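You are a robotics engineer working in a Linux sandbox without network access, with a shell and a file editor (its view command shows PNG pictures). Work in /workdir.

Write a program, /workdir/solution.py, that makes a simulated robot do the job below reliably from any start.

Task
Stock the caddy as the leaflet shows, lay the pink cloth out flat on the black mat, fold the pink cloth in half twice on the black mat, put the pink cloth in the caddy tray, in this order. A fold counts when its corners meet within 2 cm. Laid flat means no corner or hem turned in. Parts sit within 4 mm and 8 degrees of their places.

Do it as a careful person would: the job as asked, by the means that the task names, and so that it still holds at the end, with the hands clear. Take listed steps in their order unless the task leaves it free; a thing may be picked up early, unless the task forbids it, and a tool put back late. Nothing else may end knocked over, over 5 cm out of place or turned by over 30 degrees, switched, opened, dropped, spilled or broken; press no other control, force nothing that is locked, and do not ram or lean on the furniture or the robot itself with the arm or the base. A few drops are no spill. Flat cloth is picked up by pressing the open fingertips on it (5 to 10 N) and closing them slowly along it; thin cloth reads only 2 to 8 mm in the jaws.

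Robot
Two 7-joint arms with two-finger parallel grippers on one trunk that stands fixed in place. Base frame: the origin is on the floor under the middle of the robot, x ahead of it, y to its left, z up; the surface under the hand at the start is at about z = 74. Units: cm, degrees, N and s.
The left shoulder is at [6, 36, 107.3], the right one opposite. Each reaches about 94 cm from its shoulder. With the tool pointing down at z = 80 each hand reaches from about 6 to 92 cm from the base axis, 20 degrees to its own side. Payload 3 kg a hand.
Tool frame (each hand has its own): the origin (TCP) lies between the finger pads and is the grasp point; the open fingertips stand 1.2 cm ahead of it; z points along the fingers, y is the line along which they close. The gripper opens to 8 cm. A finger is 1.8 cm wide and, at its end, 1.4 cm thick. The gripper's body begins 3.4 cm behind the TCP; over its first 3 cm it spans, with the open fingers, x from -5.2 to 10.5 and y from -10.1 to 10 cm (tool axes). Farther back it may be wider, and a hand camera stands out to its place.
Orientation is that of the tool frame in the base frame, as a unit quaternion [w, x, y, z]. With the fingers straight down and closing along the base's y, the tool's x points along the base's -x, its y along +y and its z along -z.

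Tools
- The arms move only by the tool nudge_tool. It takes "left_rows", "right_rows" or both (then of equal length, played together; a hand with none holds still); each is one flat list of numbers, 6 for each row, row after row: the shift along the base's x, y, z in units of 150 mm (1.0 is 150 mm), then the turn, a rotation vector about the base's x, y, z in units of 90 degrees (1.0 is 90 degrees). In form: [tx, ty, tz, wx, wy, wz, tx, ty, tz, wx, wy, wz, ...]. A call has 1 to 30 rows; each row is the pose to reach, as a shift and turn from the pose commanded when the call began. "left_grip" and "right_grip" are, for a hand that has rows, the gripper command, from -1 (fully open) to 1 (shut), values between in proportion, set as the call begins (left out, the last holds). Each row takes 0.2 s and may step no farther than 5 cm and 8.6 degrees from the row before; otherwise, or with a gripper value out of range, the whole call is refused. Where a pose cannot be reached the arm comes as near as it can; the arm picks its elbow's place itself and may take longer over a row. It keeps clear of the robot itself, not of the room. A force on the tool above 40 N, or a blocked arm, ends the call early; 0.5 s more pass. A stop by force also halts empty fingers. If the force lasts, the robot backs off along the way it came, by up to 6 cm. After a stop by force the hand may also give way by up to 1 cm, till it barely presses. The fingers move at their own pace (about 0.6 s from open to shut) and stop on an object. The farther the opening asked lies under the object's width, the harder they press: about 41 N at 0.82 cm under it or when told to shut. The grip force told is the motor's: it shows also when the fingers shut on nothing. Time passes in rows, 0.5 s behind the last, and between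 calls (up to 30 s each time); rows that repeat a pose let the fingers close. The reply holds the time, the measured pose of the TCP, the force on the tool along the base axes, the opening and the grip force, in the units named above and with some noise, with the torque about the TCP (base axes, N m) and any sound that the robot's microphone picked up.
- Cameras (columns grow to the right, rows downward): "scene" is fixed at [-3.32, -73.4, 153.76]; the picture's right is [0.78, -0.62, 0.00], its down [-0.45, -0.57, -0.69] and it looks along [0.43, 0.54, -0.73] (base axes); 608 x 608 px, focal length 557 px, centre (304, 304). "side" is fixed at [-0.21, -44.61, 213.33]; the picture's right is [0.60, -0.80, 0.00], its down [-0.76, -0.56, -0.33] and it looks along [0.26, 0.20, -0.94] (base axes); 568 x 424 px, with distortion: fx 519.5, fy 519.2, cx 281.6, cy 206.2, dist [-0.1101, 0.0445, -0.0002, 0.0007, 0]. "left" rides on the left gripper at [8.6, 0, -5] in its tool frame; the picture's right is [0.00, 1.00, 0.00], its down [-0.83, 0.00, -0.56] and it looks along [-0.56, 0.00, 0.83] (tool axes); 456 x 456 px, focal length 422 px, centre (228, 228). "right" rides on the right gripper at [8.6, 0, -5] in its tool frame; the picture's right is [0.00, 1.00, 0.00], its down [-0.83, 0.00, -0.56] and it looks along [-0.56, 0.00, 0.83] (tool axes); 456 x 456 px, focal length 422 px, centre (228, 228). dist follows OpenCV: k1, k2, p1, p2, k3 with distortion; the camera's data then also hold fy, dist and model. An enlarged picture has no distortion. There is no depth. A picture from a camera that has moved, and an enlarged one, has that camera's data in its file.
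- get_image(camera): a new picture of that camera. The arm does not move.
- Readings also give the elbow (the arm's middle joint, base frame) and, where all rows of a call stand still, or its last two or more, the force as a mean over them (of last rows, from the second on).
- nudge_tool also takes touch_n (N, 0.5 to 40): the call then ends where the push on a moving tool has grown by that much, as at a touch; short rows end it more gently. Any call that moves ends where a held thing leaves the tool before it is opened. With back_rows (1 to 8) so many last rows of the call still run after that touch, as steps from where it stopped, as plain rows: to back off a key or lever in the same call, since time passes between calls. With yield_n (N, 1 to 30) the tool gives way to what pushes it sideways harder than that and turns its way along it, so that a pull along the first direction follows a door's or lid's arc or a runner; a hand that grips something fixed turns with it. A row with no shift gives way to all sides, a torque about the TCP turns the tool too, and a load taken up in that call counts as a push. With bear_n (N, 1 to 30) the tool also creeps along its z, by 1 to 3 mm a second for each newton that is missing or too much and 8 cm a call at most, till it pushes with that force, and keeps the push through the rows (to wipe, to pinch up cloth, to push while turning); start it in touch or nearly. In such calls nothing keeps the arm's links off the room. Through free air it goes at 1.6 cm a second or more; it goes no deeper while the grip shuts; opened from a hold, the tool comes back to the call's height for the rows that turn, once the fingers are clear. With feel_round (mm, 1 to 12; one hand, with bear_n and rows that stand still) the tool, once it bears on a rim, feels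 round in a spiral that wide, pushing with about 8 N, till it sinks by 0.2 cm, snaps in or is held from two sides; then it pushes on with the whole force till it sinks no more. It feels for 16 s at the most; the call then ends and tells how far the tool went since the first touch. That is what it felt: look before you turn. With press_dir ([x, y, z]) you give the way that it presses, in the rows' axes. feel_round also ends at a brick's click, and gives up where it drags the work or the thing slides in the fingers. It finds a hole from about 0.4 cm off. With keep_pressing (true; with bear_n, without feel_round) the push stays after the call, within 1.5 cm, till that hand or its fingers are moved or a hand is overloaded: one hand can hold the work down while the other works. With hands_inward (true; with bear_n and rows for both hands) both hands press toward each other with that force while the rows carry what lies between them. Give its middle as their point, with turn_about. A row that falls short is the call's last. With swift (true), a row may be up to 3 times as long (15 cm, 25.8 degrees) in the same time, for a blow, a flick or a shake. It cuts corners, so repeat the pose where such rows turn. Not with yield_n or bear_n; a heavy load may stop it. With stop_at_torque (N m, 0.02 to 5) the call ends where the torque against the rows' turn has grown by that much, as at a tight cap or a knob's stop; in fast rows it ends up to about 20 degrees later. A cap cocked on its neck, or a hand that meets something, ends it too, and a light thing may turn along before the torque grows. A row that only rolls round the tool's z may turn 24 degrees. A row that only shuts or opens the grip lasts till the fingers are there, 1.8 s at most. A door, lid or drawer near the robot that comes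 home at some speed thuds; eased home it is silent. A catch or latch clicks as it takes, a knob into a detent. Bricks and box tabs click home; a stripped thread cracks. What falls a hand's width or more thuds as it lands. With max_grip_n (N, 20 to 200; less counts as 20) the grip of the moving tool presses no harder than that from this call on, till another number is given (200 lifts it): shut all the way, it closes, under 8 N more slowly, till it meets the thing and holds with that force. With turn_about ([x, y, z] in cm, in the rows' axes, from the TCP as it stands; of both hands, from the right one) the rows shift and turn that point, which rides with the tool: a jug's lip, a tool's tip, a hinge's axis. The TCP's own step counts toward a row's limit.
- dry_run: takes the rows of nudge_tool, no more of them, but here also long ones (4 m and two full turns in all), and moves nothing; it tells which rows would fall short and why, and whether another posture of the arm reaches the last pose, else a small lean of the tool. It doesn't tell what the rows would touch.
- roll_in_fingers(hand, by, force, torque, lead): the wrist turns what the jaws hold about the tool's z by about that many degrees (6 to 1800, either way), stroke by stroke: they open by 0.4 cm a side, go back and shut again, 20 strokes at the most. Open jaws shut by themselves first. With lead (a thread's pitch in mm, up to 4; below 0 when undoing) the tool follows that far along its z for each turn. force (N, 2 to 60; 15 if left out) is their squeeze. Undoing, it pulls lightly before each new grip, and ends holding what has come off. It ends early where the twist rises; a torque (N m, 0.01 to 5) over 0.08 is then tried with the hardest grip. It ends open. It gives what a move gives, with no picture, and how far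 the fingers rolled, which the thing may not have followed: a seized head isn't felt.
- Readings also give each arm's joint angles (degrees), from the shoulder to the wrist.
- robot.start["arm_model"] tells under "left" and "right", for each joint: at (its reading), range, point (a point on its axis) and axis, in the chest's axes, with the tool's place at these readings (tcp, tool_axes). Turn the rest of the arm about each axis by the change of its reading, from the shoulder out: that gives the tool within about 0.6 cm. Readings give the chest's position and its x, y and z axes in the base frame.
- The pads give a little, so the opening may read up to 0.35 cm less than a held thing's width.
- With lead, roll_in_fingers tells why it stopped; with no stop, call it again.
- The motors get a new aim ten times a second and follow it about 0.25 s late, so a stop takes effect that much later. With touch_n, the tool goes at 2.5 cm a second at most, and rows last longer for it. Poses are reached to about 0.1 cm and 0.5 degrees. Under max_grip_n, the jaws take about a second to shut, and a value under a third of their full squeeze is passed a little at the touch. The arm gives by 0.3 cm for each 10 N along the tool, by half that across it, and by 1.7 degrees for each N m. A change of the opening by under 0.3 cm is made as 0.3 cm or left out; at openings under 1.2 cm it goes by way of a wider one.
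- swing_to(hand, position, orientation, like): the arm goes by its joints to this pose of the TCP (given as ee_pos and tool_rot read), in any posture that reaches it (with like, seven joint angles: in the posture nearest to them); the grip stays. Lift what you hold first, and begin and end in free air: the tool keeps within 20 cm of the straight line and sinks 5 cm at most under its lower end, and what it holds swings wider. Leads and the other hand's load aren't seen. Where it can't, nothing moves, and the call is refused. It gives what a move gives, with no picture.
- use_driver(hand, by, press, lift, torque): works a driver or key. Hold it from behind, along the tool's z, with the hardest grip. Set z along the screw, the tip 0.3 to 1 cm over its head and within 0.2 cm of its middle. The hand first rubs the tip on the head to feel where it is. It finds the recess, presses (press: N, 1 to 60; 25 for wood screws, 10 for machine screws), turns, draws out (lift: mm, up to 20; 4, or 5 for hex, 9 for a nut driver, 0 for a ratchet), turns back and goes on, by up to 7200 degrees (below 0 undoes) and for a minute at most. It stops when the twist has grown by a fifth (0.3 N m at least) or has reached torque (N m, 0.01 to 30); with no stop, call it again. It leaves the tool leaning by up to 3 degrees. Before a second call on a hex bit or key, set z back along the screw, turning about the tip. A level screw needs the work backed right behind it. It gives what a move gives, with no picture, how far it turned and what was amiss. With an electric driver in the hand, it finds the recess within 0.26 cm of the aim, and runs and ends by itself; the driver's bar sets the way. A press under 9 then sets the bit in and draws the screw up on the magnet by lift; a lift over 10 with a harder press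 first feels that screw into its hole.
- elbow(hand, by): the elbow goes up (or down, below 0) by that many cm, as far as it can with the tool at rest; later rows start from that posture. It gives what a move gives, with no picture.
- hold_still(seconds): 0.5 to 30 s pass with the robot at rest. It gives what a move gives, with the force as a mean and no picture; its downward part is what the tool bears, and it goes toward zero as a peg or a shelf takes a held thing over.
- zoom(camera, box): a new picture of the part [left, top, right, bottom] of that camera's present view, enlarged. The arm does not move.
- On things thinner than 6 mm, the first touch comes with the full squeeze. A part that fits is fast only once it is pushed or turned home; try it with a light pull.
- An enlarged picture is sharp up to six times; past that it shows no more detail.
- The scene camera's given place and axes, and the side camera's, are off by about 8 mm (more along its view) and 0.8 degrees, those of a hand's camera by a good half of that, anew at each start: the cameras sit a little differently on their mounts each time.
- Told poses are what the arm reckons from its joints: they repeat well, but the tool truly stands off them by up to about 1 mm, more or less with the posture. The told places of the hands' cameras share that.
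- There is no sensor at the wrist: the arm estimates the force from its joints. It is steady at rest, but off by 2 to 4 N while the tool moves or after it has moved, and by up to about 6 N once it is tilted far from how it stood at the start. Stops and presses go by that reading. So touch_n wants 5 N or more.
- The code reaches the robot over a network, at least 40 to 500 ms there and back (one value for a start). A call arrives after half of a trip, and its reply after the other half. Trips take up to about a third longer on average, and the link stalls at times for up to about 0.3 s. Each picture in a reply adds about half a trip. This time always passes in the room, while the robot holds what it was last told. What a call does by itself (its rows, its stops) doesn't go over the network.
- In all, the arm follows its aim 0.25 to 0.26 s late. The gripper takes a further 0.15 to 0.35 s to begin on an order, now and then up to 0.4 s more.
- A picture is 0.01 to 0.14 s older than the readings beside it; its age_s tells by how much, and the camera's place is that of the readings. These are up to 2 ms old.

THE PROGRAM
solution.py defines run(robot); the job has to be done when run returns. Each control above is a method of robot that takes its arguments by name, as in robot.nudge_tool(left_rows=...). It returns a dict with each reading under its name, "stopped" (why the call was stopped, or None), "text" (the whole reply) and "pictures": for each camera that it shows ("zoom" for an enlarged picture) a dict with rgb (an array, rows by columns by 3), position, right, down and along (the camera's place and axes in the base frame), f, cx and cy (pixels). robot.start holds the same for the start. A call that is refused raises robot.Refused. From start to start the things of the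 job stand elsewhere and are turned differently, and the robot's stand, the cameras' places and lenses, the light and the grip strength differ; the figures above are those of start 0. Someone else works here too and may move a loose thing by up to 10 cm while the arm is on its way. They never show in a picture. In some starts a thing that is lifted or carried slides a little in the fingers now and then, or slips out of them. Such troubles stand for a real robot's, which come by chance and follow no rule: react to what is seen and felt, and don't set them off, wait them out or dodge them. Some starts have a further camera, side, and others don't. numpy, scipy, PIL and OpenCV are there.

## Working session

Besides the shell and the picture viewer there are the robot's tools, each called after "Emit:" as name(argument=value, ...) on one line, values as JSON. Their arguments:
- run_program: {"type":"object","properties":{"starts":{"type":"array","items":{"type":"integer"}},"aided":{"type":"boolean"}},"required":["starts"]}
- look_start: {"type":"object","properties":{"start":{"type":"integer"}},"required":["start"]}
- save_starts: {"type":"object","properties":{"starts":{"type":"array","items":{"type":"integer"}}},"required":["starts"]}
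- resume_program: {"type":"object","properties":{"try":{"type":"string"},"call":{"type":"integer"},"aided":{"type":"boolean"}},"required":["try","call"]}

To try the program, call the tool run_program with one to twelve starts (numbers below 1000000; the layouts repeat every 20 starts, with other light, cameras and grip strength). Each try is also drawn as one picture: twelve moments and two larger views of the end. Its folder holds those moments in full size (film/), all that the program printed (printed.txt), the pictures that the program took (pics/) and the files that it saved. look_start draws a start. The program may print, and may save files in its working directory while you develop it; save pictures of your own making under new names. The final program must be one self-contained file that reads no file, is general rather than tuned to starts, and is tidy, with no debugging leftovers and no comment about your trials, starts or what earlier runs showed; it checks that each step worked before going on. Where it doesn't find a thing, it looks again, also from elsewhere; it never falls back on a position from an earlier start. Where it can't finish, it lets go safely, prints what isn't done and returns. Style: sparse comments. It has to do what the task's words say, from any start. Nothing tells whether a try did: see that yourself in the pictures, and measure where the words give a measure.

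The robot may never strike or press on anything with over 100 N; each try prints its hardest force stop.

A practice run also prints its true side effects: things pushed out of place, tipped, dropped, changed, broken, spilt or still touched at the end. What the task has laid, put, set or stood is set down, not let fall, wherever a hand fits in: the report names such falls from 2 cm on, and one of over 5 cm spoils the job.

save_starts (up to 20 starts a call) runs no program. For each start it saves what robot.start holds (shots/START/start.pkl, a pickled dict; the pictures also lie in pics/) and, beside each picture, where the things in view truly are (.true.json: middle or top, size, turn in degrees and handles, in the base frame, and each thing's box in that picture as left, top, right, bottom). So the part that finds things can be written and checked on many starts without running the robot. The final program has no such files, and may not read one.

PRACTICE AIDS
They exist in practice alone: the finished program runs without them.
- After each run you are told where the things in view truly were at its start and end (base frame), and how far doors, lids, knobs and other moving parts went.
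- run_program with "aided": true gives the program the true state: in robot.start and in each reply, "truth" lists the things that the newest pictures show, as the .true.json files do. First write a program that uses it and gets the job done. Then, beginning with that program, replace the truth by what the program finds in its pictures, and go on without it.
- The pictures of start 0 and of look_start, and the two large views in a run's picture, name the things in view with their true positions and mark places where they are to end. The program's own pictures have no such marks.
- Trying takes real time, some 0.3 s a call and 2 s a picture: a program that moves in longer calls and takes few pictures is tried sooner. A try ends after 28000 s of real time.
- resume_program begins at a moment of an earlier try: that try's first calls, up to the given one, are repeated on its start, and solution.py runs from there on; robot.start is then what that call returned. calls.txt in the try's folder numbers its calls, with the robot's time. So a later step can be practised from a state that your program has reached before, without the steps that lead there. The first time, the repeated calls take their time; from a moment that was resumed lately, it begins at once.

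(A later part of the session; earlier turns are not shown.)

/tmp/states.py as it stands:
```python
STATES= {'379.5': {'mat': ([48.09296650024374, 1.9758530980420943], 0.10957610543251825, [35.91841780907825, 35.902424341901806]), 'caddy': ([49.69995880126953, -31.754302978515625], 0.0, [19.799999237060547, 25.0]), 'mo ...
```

```bash
cd /workdir; cat src2/i_run.py src2/t_dev.py src2/t_run.py mk2.sh
```

```text
# ---------------------------------------------------------------- the job

def put_cloth_away(handler, done):
    """Lays the cloth flat, folds and stows it; a fold that misses is opened out and made anew."""
    spreader = Spreader(handler)
    folder = Folder(handler, spreader.home)
    for attempts_left in range(4, -1, -1):
        del done[1:]
        shape = spreader.run()
        done.append("flat")
        try:
            shape = folder.fold_second(folder.fold_first(shape))
            done.append("folded")
            folder.stow(shape)
            done.append("stowed")
            return
        except Failed as trouble:
            if not attempts_left:
                raise
            print(f"cloth: {trouble}; starting over")
            handler.put_down()


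def run(robot):
    steps = ("stock the caddy", "lay the cloth flat on the mat", "fold the cloth twice", "put the cloth in the tray")
    bench, handler, done = Bench(robot), None, []
    try:
        bench.survey()
        handler = Handler(bench)
        Stocker(bench).run()
        done.append("stocked")
        put_cloth_away(handler, done)
    except (Failed, robot.Refused) as trouble:
        print(f"stopping: {trouble}")
        if handler:
            handler.put_down()
    bench.rest(*HANDS)
    print("not done: " + "; ".join(steps[len(done):]) if len(done) < len(steps) else "the job is done")

import pickle, time, os, traceback
np.set_printoptions(precision=1,suppress=True,linewidth=200)
LOG=open('log.txt','w')
def log(*a):
    LOG.write(' '.join(str(round(float(x),2)) if isinstance(x,(float,np.floating)) else str(x).replace('\n','') for x in a)+'\n'); LOG.flush()
class Spy:
    def __init__(s,r):
        s.r=r; s.start=r.start; s.Refused=r.Refused; s.T={t['name']:t for t in r.start.get('truth',[])}; s.t=r.start.get('time',0); s.n=0; s.k=0; s.j={}
        if 'left_ee_pos' not in s.start: s.start=r.hold_still(seconds=0.5); s.n+=1
    def __getattr__(s,n):
        f=getattr(s.r,n)
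        def g(**k):
            o=f(**k); s.n+=1
            for t in o.get('truth',[]): s.T[t['name']]=t
            s.t=o.get('time',s.t)
            if o.get('stopped') and ('touch_n' not in k or '40 N' in o['stopped'] or 'left the' in o['stopped']): log('   !',s.t,o['stopped'][:75],[f.name for f in traceback.extract_stack()[-7:-3]],[(o[h+'_ee_pos'],o[h+'_width']) for h in HANDS if h in o['stopped'][:40]])
            if n in('swing_to','elbow'): log('   ~',s.t,n,k['hand'],np.round(s.j.get(k['hand']+'_joint angles',0)).tolist(),np.round(o[k['hand']+'_joint angles']).tolist())
            if 'left_elbow' in o: s.j=o
            if 'feel_round' in k: log('   feel',o['text'].split('time:')[0][:200],o['right_ee_pos'])
            return o
        return g
    def cloth(s):
        c=s.T.get('pink cloth')
        if not c: return None
        q=np.array(c['own_corners']); d=np.linalg.norm(q[:,None]-q,axis=2)
        return (q.round(1).tolist(),c['lies_open'],c['top_z'],np.sort(d[np.triu_indices(4,1)])[[1,5]].round(1).tolist())
    def note(s,tag,*w):
        rest=[]
        for x in w:
            if isinstance(x,(Shape,View)):
                v=x.view if isinstance(x,Shape) else x
                im=v.rgb.clip(0,255).astype(np.uint8)[...,::-1].copy()
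                for y in w:
                    if isinstance(y,np.ndarray) and y.shape[-1]==2:
                        for p in v.project(y.reshape(-1,2),74.4): cv2.circle(im,tuple(int(t) for t in p),3,(0,255,255),1)
                c=s.T.get('pink cloth')
                if c:
                    for i,q in enumerate(c['own_corners']):
                        p=v.project(vec(*q[:2]),q[2]); cv2.drawMarker(im,tuple(int(t) for t in np.clip(p,-999,999)),(255,255,0),cv2.MARKER_CROSS,6)
                cv2.imwrite(f'n{s.k:02d}_{tag}.png',im); pickle.dump((v.__dict__|{'smooth':None,'hsv':None,'rgb':v.rgb.astype(np.uint8)},c),open(f'n{s.k:02d}_{tag}.pkl','wb')); s.k+=1
                if isinstance(x,Shape): rest.append(f'area {x.area/900:.3f}')
            else: rest.append(x)
        log(f'[{s.n}] {s.t:.0f}',tag,*rest,'|',s.cloth())
def state(B):
    log('STATE',repr(dict(mat=(B.mat.centre.tolist(),float(B.mat.yaw),B.mat.size.tolist()),caddy=(B.caddy.centre.tolist(),float(B.caddy.yaw),B.caddy.size.tolist()),mounts={h:m.tolist() for h,m in B.mounts.items()})))
def watch(B,R):
    of=B.arms.follow
    def follow(paths,**k):
        r=of(paths,**k)
        for h in paths:
            j=np.array(B.arms.reading[h+'_joint angles']); lo=np.array([-164,-99,-164,6,-164,-33,-209 if h==LEFT else -119]); hi=np.array([164,99,164,174,164,179,119 if h==LEFT else 209])
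            if (np.minimum(j-lo,hi-j)<4).any() and R.t>getattr(B,'warned',0)+15: B.warned=R.t; log('   ! limit',R.t,h,j.round(0).tolist(),B.arms.aim[h].round(0).tolist())
        if r=='out of reach': log('   ! reach',R.t,{h:(p[-1].round(0).tolist(),B.arms.aim[h].round(0).tolist(),round(stretch_of(h,p[-1])),B.arms.reading[h+'_joint angles']) for h,p in paths.items()})
        return r
    B.arms.follow=follow
def setup(robot,stock=True):
    R=Spy(robot); B=Bench(R); watch(B,R)
    st=STATES.get(f"{robot.start.get('time',0):.1f}")
    if st: B.mat=Box(*st['mat']); B.caddy=Box(*st['caddy']); B.mounts={h:np.array(m) for h,m in st['mounts'].items()}
    else:
        B.survey()
        if stock and R.start.get('time',0)<5: Stocker(B).run()
        else: B.locate_caddy()
    state(B)
    H=Handler(B); op=H.pinch
    def pinch(g,**k):
        try: op(g,**k)
        finally: log('   pinch',{h:(B.arms.aim[h].round(1).tolist(),B.arms.width(h)) for h in g})
    H.pinch=pinch
    return R,B,H
VARS=[{}]
real_run=run
def run(robot):
    R=Spy(robot)
    Spreader.note=Folder.note=staticmethod(R.note)
    import builtins
    def pr(*a): log('FAILED' if 'starting over' in a[0] or 'stopping' in a[0] else 'PRINT',*a,f'@{R.t:.0f}')
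    globals()['print']=pr
    oi=Bench.__init__
    def init(B,r): oi(B,r); watch(B,R)
    Bench.__init__=init
    osr=Stocker.run
    def srun(S):
        B=S.bench
        if STOCK: osr(S)
        else: B.locate_caddy()
        state(B); log('STOCKED',R.t,[(R.T[n]['centre'],R.T[n]['tilt']) for n in ('spray bottle','glue stick','oil dropper','tube of nozzle needles','cleaning caddy') if n in R.T])
    Stocker.run=srun
    ofi=Folder.__init__
    def finit(F,*a):
        ofi(F,*a); k=int(abs(F.bench.mounts[LEFT][3])*1000)%len(VARS); F.P.update(VARS[k]); log('VAR',k,VARS[k])
    Folder.__init__=finit
    op=Handler.pinch
    def pinch(H,g,**k):
        try: op(H,g,**k)
        finally: log('   pinch',{h:(H.arms.aim[h].round(1).tolist(),H.arms.width(h)) for h in g})
    Handler.pinch=pinch
    real_run(R); log('END',R.t)
STOCK=True
#!/bin/bash
# mk2.sh testfile [try:call ...]
cd /workdir; T=${1:-src2/t_run.py}; shift
python3 - "$@" > /tmp/states.py <<'PY'
import sys
S={}
for a in sys.argv[1:]:
    r,c=a.split(':'); t=[l.split()[1] for l in open(f'/workdir/runs/{r}/calls.txt') if l.split()[0]==c][0]
    S[t]=eval([l for l in open(f'/workdir/runs/{r}/log.txt') if l.startswith('STATE')][0][6:])
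print('STATES=',repr(S))
PY
cat src2/[a-s]_*.py /tmp/states.py src2/t_dev.py $T > solution.py; python3 -m pyflakes solution.py 2>/dev/null | grep -v "imported but" ; python3 -c "import ast;ast.parse(open('/workdir/solution.py').read())"
```

```bash
cd /workdir; cat src2/c_bench.py src2/d_stock.py src2/e_shape.py
```

```text
# ---------------------------------------------------------------- the bench

CLEAR = TABLE + 17
REST_JOINTS = vec(-15, -32, 0, 148, 0, 65, -15)


class Bench:
    """Finds the mat and the caddy, and learns how the hand cameras sit."""

    def __init__(self, robot):
        self.arms = Arms(robot)
        self.mounts = {h: np.zeros(6) for h in HANDS}
        self.mat = self.caddy = None

    def view(self, hand):
        return View(self.arms.picture(hand), self.mounts[hand], self.arms.width(hand))

    def travel(self, goals, height=CLEAR, exact=True, **options):
        """Takes the hands to their goals by way of a safe height."""
        for last_try in (False, True):
            paths = {}
            for hand, goal in goals.items():
                start = self.arms.aim[hand]
                paths[hand] = [at_height(start, max(start[2], height)), at_height(goal, max(goal[2], height)), goal]
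            keep = [k for k in range(3) if k == 1 or any(norm(p[k] - (p[1] if k else self.arms.aim[h])) > 0.01
                                                         for h, p in paths.items())]
            stopped = self.arms.follow({h: [p[k] for k in keep] for h, p in paths.items()}, **options)
            if stopped != "out of reach" or last_try:
                break
            for hand in HANDS:
                self.arms.raise_elbow(hand)
        if stopped and exact:
            raise Failed(f"the hand did not get to its place: {stopped}")

    def look(self, hand, xy, z, distance, **options):
        self.travel({hand: look_pose(hand, xy, z, distance, **options)}, exact=False, opening=8)
        return self.view(hand)

    def rest_pose(self, hand):
        return pose((42, 46 * SIDE[hand]), 110)

    def rest(self, *hands):
        """Takes the hands out of the way, and back to their usual posture if the elbow has wandered."""
        self.travel({h: self.rest_pose(h) for h in hands}, exact=False, opening=8)
        for hand in hands:
            if np.abs(self.arms.reading[hand + "_joint angles"] - REST_JOINTS).max() > 15:
                self.arms.swing(hand, self.rest_pose(hand), REST_JOINTS)

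    def survey(self):
        self.arms.follow({h: [at_height(self.arms.aim[h], 112), pose((46, y), 122, 0, -22)]
                          for h, y in ((LEFT, 14), (RIGHT, -28))}, opening=8)
        views = [(h, self.view(h)) for h in HANDS]
        mat, whole = find_mat([v for _, v in views])
        for spot in (vec(65, 0), vec(55, 30), vec(55, -40), vec(75, 20), vec(75, -20)):
            if whole:
                break
            spot = spot if mat is None else (mat.centre * 3 + spot) / 4
            hand = LEFT if spot[1] > 0 else RIGHT
            self.rest(OTHER[hand])
            views.append((hand, self.look(hand, spot, TABLE, 58)))
            mat, whole = find_mat([v for _, v in views])
        if not whole:
            raise Failed("the black mat was not found")
        self.mat = mat
        for spread in (0, 3):
            views += self.corner_views(spread)
            self.mat, self.mounts, error = calibrate(views, mat, self.mounts)
            if error < 0.08:
                return
        raise Failed("the hand cameras could not be lined up with the mat")

    def corner_views(self, spread):
        """Both hands look at the mat's near corners from several sides and heights."""
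        views = []
        for yaw, distance, pitch in ((-60, 32, None), (-60, 0, 0), (0, 22, None), (60, 0, 0), (60, 32, None), (0, 46, None)):
            goals = {}
            for hand in HANDS:
                corner = self.mat.point(-self.mat.size[0] / 2, SIDE[hand] * self.mat.size[1] / 2)
                spot = corner + vec(5 + spread, SIDE[hand])
                if pitch is None:
                    goals[hand] = look_pose(hand, spot, TABLE, max(distance, 28), yaw)
                else:
                    goals[hand] = pose(spot - 6 * heading(yaw) + vec(3, 0), CLEAR + 2, yaw, pitch)
            if goals[LEFT][1] - goals[RIGHT][1] > 30:
                self.travel(goals, exact=False)
                views += [(h, self.view(h)) for h in HANDS]
        return views

    def locate_caddy(self):
        self.rest(LEFT)
        guess = self.mat.point(0, -self.mat.size[1]) if self.caddy is None else self.caddy.centre
        for offset in ((-6, 0), (0, -15), (10, 10), (-15, 15)):
            view = self.look(RIGHT, guess + offset, TABLE, 54)
            box, whole = find_caddy(view)
            if whole:
                self.caddy = box
                return view
            guess = guess if box is None else box.centre
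        raise Failed("the caddy was not found")

    def in_caddy(self, xy, margin=0.0):
        return bool((np.abs(self.caddy.local(xy)) < self.caddy.size / 2 + margin).all())

    def tray(self):
        return Box(self.caddy.point(0, -2.7), self.caddy.yaw, (18.6, 18.6))


# ---------------------------------------------------------------- stocking the caddy

HOLE_FLOOR = TABLE + 0.7


class Stocker:
    """Stands each part in the hole of its size, in the leaflet's order, with the right hand."""

    def __init__(self, bench):
        self.bench, self.arms = bench, bench.arms
        self.places, self.holes = {}, {}

    def run(self):
        self.overview()
        for part in PARTS:
            for _ in range(6):
                try:
                    self.stock(part)
                    break
                except Failed as trouble:
                    print(f"{part.name}: {trouble}; trying again")
                    self.arms.set_opening([RIGHT], min(8, part.diameter + 2), rows=2)
                    self.overview()
            else:
                raise Failed(f"the {part.name} is not in the caddy")

    def overview(self):
        view = self.bench.locate_caddy()
        for part in PARTS:
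            hole = find_hole(view, self.bench.caddy.centre, part.hole, 15)
            if hole is not None:
                self.holes[part] = hole
            places = self.loose(view, part)
            if places:
                self.places[part] = places[0]
        self.last_overview = view

    def loose(self, view, part):
        return [xy for xy, _ in find_part(view, part) if not self.bench.in_caddy(xy)]

    def look_down(self, xy, z, yaw=0.0):
        return self.bench.look(RIGHT, xy, z, 23, yaw=yaw, above=(0, 20))

    def stock(self, part):
        if part not in self.holes:
            raise Failed("its hole was not seen")
        view = self.look_down(self.holes[part], DECK + 2)
        if self.seated(view, part):
            return
        hole = find_hole(view, self.holes[part], part.hole, 2.0)
        if hole is None:
            raise Failed("its hole is not where it was")
        self.holes[part] = hole
        self.pick(part, *self.locate(part))
        self.insert(part)
        if not self.seated(self.look_down(hole, DECK + 2), part):
            raise Failed("it does not stand in its hole")
        self.places[part] = hole

    def seated(self, view, part):
        return any(match > 0.5 and norm(xy - self.holes[part]) < 0.7 for xy, match in find_part(view, part, HOLE_FLOOR))

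    def candidates(self, part):
        yield from self.loose(self.last_overview, part)[:3]
        for u, v in ((-16, 0), (-12, -22), (-12, 22), (5, -24), (8, 20)):
            yield from self.loose(self.bench.look(RIGHT, self.bench.caddy.point(u, v), TABLE, 44), part)[:2]

    def locate(self, part):
        """Where the part stands, seen from straight above, and the yaw to take it with."""
        for xy in self.candidates(part):
            for _ in range(3):
                yaw = self.grasp_yaw(part, xy)
                view = self.look_down(xy, TABLE + part.height - 2, yaw)
                found = [(p, match) for p, match in find_part(view, part) if match > 0.3 and not self.bench.in_caddy(p)]
                if not found:
                    break
                xy, match = found[0]
                if norm(xy - view.place[:2]) < 1.2:
                    if match > 0.62:
                        return xy, yaw
                    break
        raise Failed("it was not found standing")

    def neighbours(self, part):
        return [(xy, other) for other, xy in self.places.items() if other != part]

    def grasp_yaw(self, part, xy):
        """The yaw nearest to straight ahead at which the fingers keep clear of the other parts."""
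        def room(yaw):
            tips = [xy + side * (part.diameter / 2 + d) * heading(yaw + 90) for side in (-1, 1) for d in (1.5, 3)]
            return min([2.2] + [norm(t - q) - other.diameter / 2 for t in tips for q, other in self.neighbours(part)])
        return max(range(-45, 135, 15), key=lambda yaw: room(yaw) - abs(yaw) / 300)

    def pick(self, part, xy, yaw):
        grasp = pose(xy, TABLE + part.grip, yaw)
        self.bench.travel({RIGHT: at_height(grasp, TABLE + 15)}, height=TABLE + 15, opening=part.diameter + 2)
        if not any(norm(p - xy) < 1.1 for p, _ in find_part(self.bench.view(RIGHT), part)):
            raise Failed("it has been moved")
        self.arms.settle(RIGHT)
        if self.arms.move(RIGHT, grasp, step=1.0, touch_n=6):
            raise Failed("the fingers met something on the way down")
        self.arms.set_opening([RIGHT], 0, rows=3)
        if abs(self.arms.width(RIGHT) - part.diameter) > 0.5:
            raise Failed(f"the jaws closed to {self.arms.width(RIGHT)} cm")

    def check_hold(self, part):
        if self.arms.width(RIGHT) < part.diameter - 0.6:
            raise Failed("it slipped out of the fingers")

    def insert(self, part):
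        start, hole = self.arms.aim[RIGHT], self.holes[part]
        way = np.linspace(start[:2], hole, 30)
        tops = [HOLE_FLOOR + other.height for q, other in self.neighbours(part)
                if np.linalg.norm(way - q, axis=1).min() < 5.5]
        height = max(tops + [DECK]) + 1.5 + part.grip
        self.bench.travel({RIGHT: pose(hole, DECK + 0.7 + part.grip, self.bench.caddy.yaw)}, height=height, step=3)
        self.check_hold(part)
        self.arms.settle(RIGHT)
        bottom = HOLE_FLOOR + part.grip
        self.arms.move(RIGHT, at_height(self.arms.aim[RIGHT], bottom - 0.5), step=0.3, touch_n=6)
        for radius in (4, 8):
            if self.arms.aim[RIGHT][2] < bottom + 1.2:
                break
            self.arms.move(RIGHT, self.arms.aim[RIGHT], bear_n=10, feel_round=radius)
            self.check_hold(part)
        self.arms.set_opening([RIGHT], part.diameter + 1.2, rows=2)


# ---------------------------------------------------------------- the cloth in pictures

CLOTH = 30.0
CLOTH_LEVEL = MAT_TOP + 0.1
PINCH_OPENING = 4.5


def pink_mask(view):
    red, green, blue = cv2.split(view.smooth)
    excess, share = red - green, (red - green) / (red + green + 8)
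    pink = view.hue_mask(295, 358, 0.14) & (excess > 14)
    if pink.sum() < 200:
        return np.zeros_like(pink)
    nearby = cv2.dilate(excess, np.ones((7, 7), np.uint8))
    coloured = cv2.dilate((share > 0.55 * np.median(share[pink])).astype(np.uint8), np.ones((5, 5), np.uint8)) > 0
    return coloured & (excess > np.maximum(0.3 * nearby, 7)) & (blue > 0.93 * green) & view.clear


class Shape:
    """The cloth's outline as one view shows it."""

    def __init__(self, view, level=CLOTH_LEVEL):
        self.view = view
        self.plan = plan = Plan(view.ground(view.centre, level), 42, 0.1)
        outlines = plan.outlines(plan.opened(view.sample(pink_mask(view), plan.xy, level) > 0.5, 0.1))
        self.area = signed_area(outlines[0]) if outlines else 0.0
        if self.area < 15:
            return
        self.outline = outlines[0]
        cells = np.round((self.outline - plan.origin)[:, ::-1] / plan.cell).astype(np.int32)
        self.mask = cv2.fillPoly(np.zeros(plan.xy.shape[:2], np.uint8), [cells], 1)
        self.depth = cv2.distanceTransform(self.mask, cv2.DIST_L2, 5) * plan.cell
        self.centre = plan.xy[self.mask > 0].mean(0)
        self.in_view = cv2.erode(view.sees(plan.xy, level).astype(np.uint8), plan.disc(0.5))
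        self.whole = plan.at(self.in_view, self.outline).all()

    def extreme(self, direction):
        along = self.outline @ unit(direction)
        return self.outline[along > along.max() - 0.12].mean(0)

    def inward(self, tip, radius=6.0):
        near = (self.mask > 0) & (np.linalg.norm(self.plan.xy - tip, axis=2) < radius)
        return bearing(self.plan.xy[near].mean(0) - tip)

    def tips(self):
        """The outline's pointed places, those that stick out most first."""
        points = self.outline
        ahead, behind = np.roll(points, -35, 0) - points, np.roll(points, 35, 0) - points
        angle = np.degrees(np.arctan2(cross(ahead, behind), (ahead * behind).sum(1))) % 360
        sharp = np.flatnonzero((angle == ndimage.minimum_filter1d(angle, 50, mode="wrap")) & (angle < 135))
        reach = {k: norm(points[k] - self.centre) + 0.3 * points[k][1] - max(angle[k] - 95, 0) / 8 for k in sharp}
        return [points[k] for k in sorted(reach, key=reach.get, reverse=True)] + [self.centre]

    def room(self, spots, yaw):
        """How far inside the outline the edges of both open fingertips come down, for a pinch at each spot."""
        return np.array([self.plan.at(self.depth, spots + side * (PINCH_OPENING / 2 + 0.5) * heading(yaw + 90)
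                                      + edge * heading(yaw)) for side in (-1, 1) for edge in (-0.45, 0.45)])

    def pinch_near(self, tip, yaw):
        """The place near tip where both fingertips come down on cloth, or astride a narrow end."""
        spots = Plan(tip, 6, 0.15).xy.reshape(-1, 2)
        middle, distance = self.plan.at(self.depth, spots), np.linalg.norm(spots - tip, axis=1)
        cost = np.abs(distance - 3.3) + 5 * np.maximum(distance - 4.2, 0) - 1.5 * np.minimum(middle, 1.5)
        return spots[np.argmin(cost + 1.5 * np.maximum(0.4 - self.room(spots, yaw), 0).sum(0))]

    def pinch_inside(self, corner, yaw):
        """The place nearest to the corner where both fingertips are well on the cloth."""
        spots = Plan(corner, 9, 0.1).xy.reshape(-1, 2)
        short = np.maximum(0.9 - self.room(spots, yaw).min(0), 0)
        return spots[np.argmin(np.linalg.norm(spots - corner, axis=1) + 30 * short)]

    def corners(self, box):
        """The outermost points toward the box's near right, far right, far left and near left."""
        return np.array([self.extreme(a * box.u + b * box.v) for a, b in ((-1, -1), (1, -1), (1, 1), (-1, 1))])

    def hem_at(self, point, outward):
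        """Where the line through point in this direction leaves the cloth."""
        line = point + np.outer(np.arange(-8, 8, 0.05), outward)
        inside = np.flatnonzero(self.plan.at(self.mask, line))
        return line[inside[-1]] if len(inside) else point

    def frame(self):
        """Where straight lines through the four hems meet, in the order of corners()."""
        box = Box.around(self.outline)
        points, normals, levels = self.outline - box.centre, [], []
        for normal, _, half in box.sides():
            tangent = vec(-normal[1], normal[0])
            hem = points[(np.abs(points @ tangent) < 0.7 * half) & (points @ normal > 0)]
            slope, level = np.polyfit(hem @ tangent, hem @ normal, 1) if len(hem) > 9 else (0, 0)
            normals.append(normal - slope * tangent)
            levels.append(level)
        return np.array([box.centre + np.linalg.lstsq([normals[k], normals[k + 1]], [levels[k], levels[k + 1]], rcond=None)[0]
                         for k in (-2, -1, 0, 1)])

    def hem_lengths(self):
        """Of the right, far, left and near hem."""
        frame = self.frame()
        return np.linalg.norm(np.roll(frame, -1, 0) - frame, axis=1)

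    def shortfalls(self):
        """How far the cloth stays short of each corner of its frame."""
        return np.array([0.0 if self.plan.at(self.mask, c) else np.linalg.norm(self.outline - c, axis=1).min()
                         for c in self.frame()])

    def fills(self, length, width, tolerances):
        """Whether the cloth makes a rectangle of this length (along x) and width."""
        errors = np.abs(self.hem_lengths() - (length, width, length, width))
        return bool((errors < np.tile(tolerances, 2)).all() and abs(self.area / (length * width) - 1) < 0.12)
```

```bash
cd /workdir; cat src2/g_spread.py; cat v/seq.py v/corn.py v/notes.py; ls runs | tail -5
```

```text
# ---------------------------------------------------------------- laying the cloth flat

class Spreader:
    """Opens the crumpled cloth and lays it flat on the mat."""

    def __init__(self, handler):
        self.do, self.arms, self.mat = handler, handler.arms, handler.mat
        x, y = self.mat.centre
        self.home = self.mat.point(-1.8, 1.8)
        self.work = vec(max(45, x - 10), np.clip(0, y + 7, y + 22))
        self.near_end = self.mat.point(min(max(-16, 35 - x), 48.5 - x), 6)
        self.far_end = self.mat.point(14.5, 4.2)
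        self.pull = 5

    def note(self, *what):
        pass

    def run(self):
        """Returns the cloth's outline once it lies flat."""
        shape, rounds = self.do.see(), 0
        self.note("pile", shape)
        for attempt in range(14):
            self.pull = 5 if attempt < 3 else 10
            try:
                if self.mat.local(shape.centre)[1] < -20:
                    self.do.fetch(shape)
                    shape = self.do.see()
                if rounds >= 3 or not self.can_take(shape, -1):
                    rounds = 0
                    self.open_out(shape)
                else:
                    self.lay_again(shape, -1)
                rounds += 1
                shape = self.do.see(self.near_end + 12 * self.mat.u)
                self.note("toward", shape, shape.corners(self.mat))
                if self.can_take(shape, 1):
                    self.lay_again(shape, 1)
                    shape = self.smooth(self.do.see(self.home + 4 * self.mat.u, 44))
                    if self.is_flat(shape):
                        return shape
            except Failed as trouble:
                print(f"cloth: {trouble}; trying again")
                self.note("FAILED", trouble)
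                self.do.put_down()
                shape = self.do.see()
                self.note("after", shape)
        raise Failed("the cloth does not lie flat")

    def is_flat(self, shape):
        on_mat = (np.abs(self.mat.local(shape.outline)) < self.mat.size / 2 + 0.2).all()
        return (on_mat and shape.area > 0.955 * CLOTH ** 2 and shape.hem_lengths().min() > CLOTH - 1
                and shape.shortfalls().max() < 1.4)

    def take_tip(self, shape, tips):
        """Pinches one of the tips with the left hand. Returns the yaw at which the cloth trails to the right."""
        for tip in tips:
            inward = shape.inward(tip)
            yaw = wrap(inward + 35, 180) - 35
            grip = leaned(LEFT, pose(shape.pinch_near(tip, yaw), TABLE + 1.5, yaw), most=16, sideways=False)
            if stretch_of(LEFT, grip) < 70.5 and self.mat.local(grip[:2])[1] > -10:
                self.do.pinch({LEFT: grip}, height=TABLE + 7)
                return self.mat.yaw + (-90 if abs(wrap(yaw - inward)) < 90 else 70)
        raise Failed("no end of the cloth is in reach")

    def hold_diagonal(self, shape):
        """Hung by one corner, the cloth trails the opposite one; hung by any other point, it trails some corner."""
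        tips, end = shape.tips(), self.work + 21 * self.mat.v
        for _ in range(4):
            self.do.bench.rest(RIGHT)
            yaw = self.take_tip(shape, tips)
            self.do.lay({LEFT: pose(end, 0, yaw)}, self.mat.v, 41)
            shape, tip = self.do.see_tip(RIGHT, end - 31 * self.mat.v, -self.mat.v)
            self.note("kite", shape, tip, norm(tip - end))
            if norm(tip - end) > 31:
                turn = np.clip(shape.inward(tip), 60, 120)
                grip = self.do.beside_caddy(pose(shape.pinch_near(tip, turn), 0, turn))
                self.do.pinch({RIGHT: grip}, height=TABLE + 4)
                return {LEFT: yaw - self.mat.yaw, RIGHT: 90}
            self.do.release()
            tips = [tip] + shape.tips()
        raise Failed("two opposite corners were not found")

    def open_out(self, shape):
        """The taut diagonal is laid as a triangle; its upper apex and one end of the diagonal are then neighbours."""
        yaws = self.hold_diagonal(shape)
        u, v = self.mat.u, self.mat.v
        apex = self.work - 7 * u + 3 * v
        gap = self.do.stretch(apex, self.do.gap() - 3, 37, TABLE + 29, yaws, pull=8)
        self.note("diagonal", gap)
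        if gap < 31:
            raise Failed("the hands do not hold opposite corners")
        ends = self.do.side_by_side(apex + 22 * u, gap, 0, yaws)
        ends[RIGHT][4] = 15
        self.do.lay(ends, u, 24)
        self.do.release([LEFT])
        shape, tip = self.do.see_tip(LEFT, apex + 5 * u + 4 * v, -u)
        self.note("triangle", shape, tip)
        yaw = np.clip(shape.inward(tip), -30, 10)
        grip = pose(shape.pinch_near(tip, yaw), TABLE + 9, yaw)
        self.do.bench.travel({LEFT: shifted(grip, *12 * v)})
        self.do.pinch({LEFT: grip}, height=TABLE + 4, over=TABLE + 7)
        yaws = {LEFT: -50, RIGHT: 50}
        gap = self.do.stretch(self.near_end + 15 * u, 20, 28, TABLE + 36, yaws)
        self.note("edge", gap)
        self.do.lay(self.do.side_by_side(self.near_end, gap, 0, yaws), -u, 28)
        self.do.release()

    def corner_grips(self, shape, way):
        """Pinches at the two far corners (way 1) or the two near ones (way -1)."""
        corners = dict(zip((RIGHT, LEFT), shape.corners(self.mat)[[1, 2] if way > 0 else [0, 3]]))
        turn = np.clip(wrap(bearing(corners[LEFT] - corners[RIGHT]) - 90), -25, 25)
        yaws = {h: turn - 90 * SIDE[h] for h in HANDS}
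        return {h: pose(shape.pinch_inside(corners[h], yaws[h]), TABLE + 1.5, yaws[h]) for h in HANDS}

    def can_take(self, shape, way):
        grips = self.corner_grips(shape, way)
        return (shape.area > 0.6 * CLOTH ** 2 and grips[LEFT][1] - grips[RIGHT][1] > 18
                and all(22 < stretch_of(h, p) < 71 and self.mat.local(p[:2])[0] < 12.5 for h, p in grips.items()))

    def lay_again(self, shape, way):
        """Takes two corners and draws the cloth out behind them, away from the robot or toward it."""
        self.do.pinch({h: self.do.beside_caddy(p) for h, p in self.corner_grips(shape, way).items()})
        yaws, end, direction = {LEFT: -90, RIGHT: 90}, self.far_end if way > 0 else self.near_end, way * self.mat.u
        gap = self.do.stretch(end - 16 * direction, min(self.do.gap(), 26) - 1, 28, TABLE + 33, yaws, self.pull)
        self.note("edge", gap)
        ends = self.do.side_by_side(end, gap, 0, yaws)
        for hand in HANDS:
            ends[hand][5] = 18 * SIDE[hand] * (way > 0)
        self.do.lay(ends, direction, 28)
        self.do.release()

    def draw_home(self, shape):
        """Draws the cloth to its place by the near hem, which unrolls what is tucked under the far one."""
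        right, _, _, left = shape.frame()
        along = unit(left - right)
        outward = vec(-along[1], along[0])
        starts = {h: shape.hem_at((left + right) / 2 + SIDE[h] * 11.5 * along, outward) - 2.2 * outward for h in HANDS}
        self.do.slide(starts, {h: self.home - (CLOTH / 2 - 1.8) * self.mat.u + SIDE[h] * 11.5 * self.mat.v for h in HANDS})

    def smooth(self, shape):
        self.note("away", shape, shape.frame(), shape.hem_lengths(), shape.shortfalls())
        for _ in range(2):
            lengths, near_hem = shape.hem_lengths(), self.mat.local(shape.frame()[[0, 3]])[:, 0].mean()
            if self.is_flat(shape) or shape.area < 0.8 * CLOTH ** 2 or lengths[3] < CLOTH - 2 or near_hem < -15.8:
                break
            self.draw_home(shape)
            shape = self.do.see(self.home, 44)
            self.note("drawn", shape, self.mat.local(shape.frame()), shape.hem_lengths(), shape.shortfalls())
        curled = shape.frame()[shape.shortfalls() > 0.9]
        if len(curled) and shape.hem_lengths().min() > CLOTH - 1:
            for corner in curled:
                self.do.brush(LEFT if corner[1] > shape.centre[1] else RIGHT, corner, unit(corner - shape.centre))
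            shape = self.do.see(self.home, 44)
            self.note("brushed", shape, self.mat.local(shape.frame()), shape.hem_lengths(), shape.shortfalls())
        return shape
import sys,glob,re
for d in sorted(glob.glob(f'/workdir/runs/{sys.argv[1]}*'),key=lambda d:int(d.split('start')[-1])):
    o=[]
    for l in open(d+'/log.txt'):
        m=re.match(r'\[\d+\] \d+ (\w+) (.*?) ?\|.*\]\], ([\d.]+), [\d.]+, \[.*, (.*)\]\)',l)
        if l.startswith('FAILED'): o.append('F!('+l[7:40].strip()+')')
        if not m: continue
        t,a,op,sp=m.groups()
        if t=='kite': o.append('k'+a.split()[-1][:2])
        elif t in('diagonal','edge'): o.append(t[0]+a[:2])
        elif t in('toward','away','drawn','brushed'): o.append(t[:2].upper()+op[1:] if op!='1.0' else t[:2].upper()+'1')
        elif t=='FAILED': o.append('F('+a[:28]+')')
        elif t in('fold1','fold2','laid','tray'): o.append(t+('' if t=='fold1' else ':'+sp))
    print(d.split('start')[-1],' '.join(o))
import sys,glob,re,numpy as np
np.set_printoptions(precision=1,suppress=True,linewidth=200,sign=' ')
pat=sys.argv[2] if len(sys.argv)>2 else 'fold1|fold2|scooped|laid|tray'
for d in sorted(glob.glob(f'/workdir/runs/{sys.argv[1]}*'),key=lambda d:int(d.split('start')[-1])):
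    L=[]
    for l in open(d+'/log.txt'):
        m=re.match(r'\[(\d+)\] \d+ (\w+) (.*?) ?\| \((\[\[.*?\]\]), ([\d.]+)',l)
        if m: L.append((m[2],np.array(eval(m[4])),m[1],m[3]))
    for k,(t,q,n,a) in enumerate(L):
        if t!='fold1' or not any(x[0]=='fold2' for x in L[k:k+5]): continue
        flat=L[k-1][1]; c=flat[:,:2].mean(0)
        idx=lambda sx,sy: int(np.argmax((flat[:,:2]-c)@[sx,sy]))
        order=[idx(-1,-1),idx(-1,1),idx(1,1),idx(1,-1)]
        print('==',d.split('/')[-1],'own idx top..bottom',order,'flat z',flat[order,2]-74.4)
        for t,q,n,a in L[k:]:
            if t not in('fold1','beak','inside','shut','fold2','scooped','hang','laid','tray','patted'): break
            if not re.fullmatch(pat,t): continue
            q=q[order]; D=np.linalg.norm(q[:,None]-q,axis=2)
            if t=='fold1': print(f'  {t:8}[{n}] near',q[0]-q[1],'far',q[3]-q[2])
            else: print(f'  {t:8}[{n}] x',q[:,0]-np.median(q[:,0]),'y',q[:,1]-np.median(q[:,1]),'z',q[:,2]-q[:,2].min(),f'{D.max():.1f}',a[:5] if t=='scooped' else '')
import sys,glob,cv2,re,os
sys.path.insert(0,'/workdir/v'); from pk import mont
# notes.py RUNS(comma) regex cols size
ims=[];lab=[]
for r in sys.argv[1].split(','):
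  for d in sorted(glob.glob(f'/workdir/runs/{r}*'),key=lambda d:int(d.split('start')[-1])):
    for f in sorted(glob.glob(d+'/n*.png')):
        if re.search(sys.argv[2],os.path.basename(f)): ims.append(cv2.imread(f)[...,::-1]); lab.append(d.split('start')[-1]+' '+os.path.basename(f)[1:-4])
mont(ims,int(sys.argv[3]),int(sys.argv[4]),labels=lab)
097_start118
098_start2
099_start9
100_start107
101_start107
```

```bash
cd /workdir; python3 v/corn.py 097 'fold1|fold2|tray' | head -120
```

```text
== 097_start100 own idx top..bottom [0, 1, 2, 3] flat z [ 0.2  0.   0.   0. ]
  fold1   [173] near [-0.7 -0.1  0. ] far [-0.5 -0.5 -0.4]
  fold2   [196] x [ 0.1 -0.8 -0.   0.3] y [ 0.3 -0.2  0.2 -0.3] z [ 0.   0.   1.2  1.2] 1.6 
  tray    [235] x [ 0.3 -1.  -0.2  0.2] y [ 0.   0.4  0.  -0.5] z [ 0.   0.   1.2  1. ] 1.8 
== 097_start103 own idx top..bottom [0, 3, 2, 1] flat z [ 0.   0.   0.4  0.4]
  fold1   [218] near [-0.7 -0.3  0. ] far [-0.1 -0.3 -0.9]
  fold2   [241] x [ 0.2 -1.  -0.2  0.3] y [ 0.1  0.2 -0.2 -0.5] z [ 0.   0.1  1.4  0.1] 1.6 
== 097_start103 own idx top..bottom [2, 3, 0, 1] flat z [ 0.3  0.9  0.   2.2]
  fold1   [485] near [-0.6 -0.2 -1. ] far [-1.8 -1.5 -0.2]
  fold2   [508] x [ 0.4 -0.6  0.   0. ] y [ 0.1 -0.2  0.5 -1.1] z [ 0.1  0.   1.8  0.8] 2.0 
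  tray    [547] x [ 1.2 -1.2  0.3 -0.3] y [-0.2  0.2  0.8 -0.8] z [ 0.   0.   1.4  0.2] 2.4 
== 097_start105 own idx top..bottom [0, 1, 2, 3] flat z [ 0.  0.  0.  0.]
  fold1   [358] near [-0.9 -0.3  0.1] far [-0.3 -0.3 -0.1]
  fold2   [384] x [-0.1 -1.7  0.   0.3] y [ 0.1  0.1 -0.1 -0.4] z [ 0.   0.3  0.8  0.8] 2.1 
  tray    [426] x [ 0.6 -1.7 -0.6  0.7] y [-0.1 -0.1  0.7  0.1] z [ 0.   0.1  1.4  1.2] 2.6 
== 097_start106 own idx top..bottom [0, 1, 2, 3] flat z [ 0.2  0.2  0.   0. ]
  fold1   [166] near [-0.2 -0.3 -0.5] far [-0.2 -0.5 -0.3]
  fold2   [189] x [ 0.2 -2.  -0.2  0.4] y [-0.1  0.9  0.1 -0.4] z [ 0.1  0.   0.6  0.5] 2.8 
  tray    [228] x [ 0.  -2.4  0.   0. ] y [-0.3  1.5  0.2 -0.1] z [ 0.   0.   0.3  0.1] 3.0 
== 097_start107 own idx top..bottom [0, 3, 2, 1] flat z [ 0.5  1.9  0.5  0.3]
  fold1   [217] near [-1.1  0.5 -2. ] far [-0.5 -0.6 -0.6]
  fold2   [240] x [ 0.1 -1.2 -0.1  0.2] y [ 0.2 -1.6  0.   0. ] z [ 1.6  0.   3.   2.1] 3.6 
  tray    [278] x [-0.2 -2.9  0.2  0.5] y [ 0.2 -1.2 -0.1  0.2] z [ 0.4  0.   1.2  0.2] 3.7 
== 097_start111 own idx top..bottom [2, 3, 0, 1] flat z [ 0.1  1.6  0.1  0.5]
  fold1   [474] near [-1.3  0.5 -1.7] far [-0.5 -0.5 -0.7]
  fold2   [497] x [-0.  -2.2  0.1  0.2] y [ 0.4 -1.3  0.3 -0.4] z [ 0.   0.   1.2  0.5] 3.0 
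  tray    [536] x [ 1.4 -1.4 -1.2  1.2] y [ 0.3 -0.3  1.4 -0.3] z [ 0.   0.   1.7  0.3] 3.3 
== 097_start112 own idx top..bottom [0, 1, 2, 3] flat z [ 0.2  0.   0.6  0. ]
  fold1   [164] near [-0.5 -0.1 -0.1] far [-0.2 -0.2 -0.5]
  fold2   [187] x [-0.1 -1.2  0.   0.2] y [ 0.1 -0.1  0.2 -0.2] z [ 0.   0.   0.9  0.3] 1.6 
  tray    [226] x [-0.1 -1.2  0.1  0.2] y [ 0.2  0.7 -0.5 -0.2] z [ 0.   0.   1.5  0.4] 2.3 
== 097_start113 own idx top..bottom [2, 3, 0, 1] flat z [ 0.   0.1  0.   1. ]
  fold1   [173] near [-0.4 -0.3  0. ] far [-0.6 -0.4 -0.2]
  fold2   [212] x [ 0.3 -0.6 -0.   0.1] y [ 0.   0.   0.1 -0.2] z [ 0.   0.   1.1  0.9] 1.3 
  tray    [251] x [ 0.3 -1.7 -0.3  0.3] y [-0.4  0.6  0.2 -0.2] z [ 0.   0.1  0.5  0.6] 2.2 
== 097_start118 own idx top..bottom [1, 0, 3, 2] flat z [ 0.8  0.3  0.8  0.1]
  fold1   [342] near [-0.1 -0.2 -0.8] far [ 0.1  0.1 -0.9]
  fold2   [365] x [ 0.3 -0.5 -0.2  0.2] y [-0.4  0.   0.   0.2] z [ 0.8  0.   1.8  0.9] 1.8 
  tray    [404] x [ 0.4 -0.9 -0.2  0.2] y [-0.2  0.4 -0.   0.1] z [ 0.   0.   1.4  0.1] 1.6 
```

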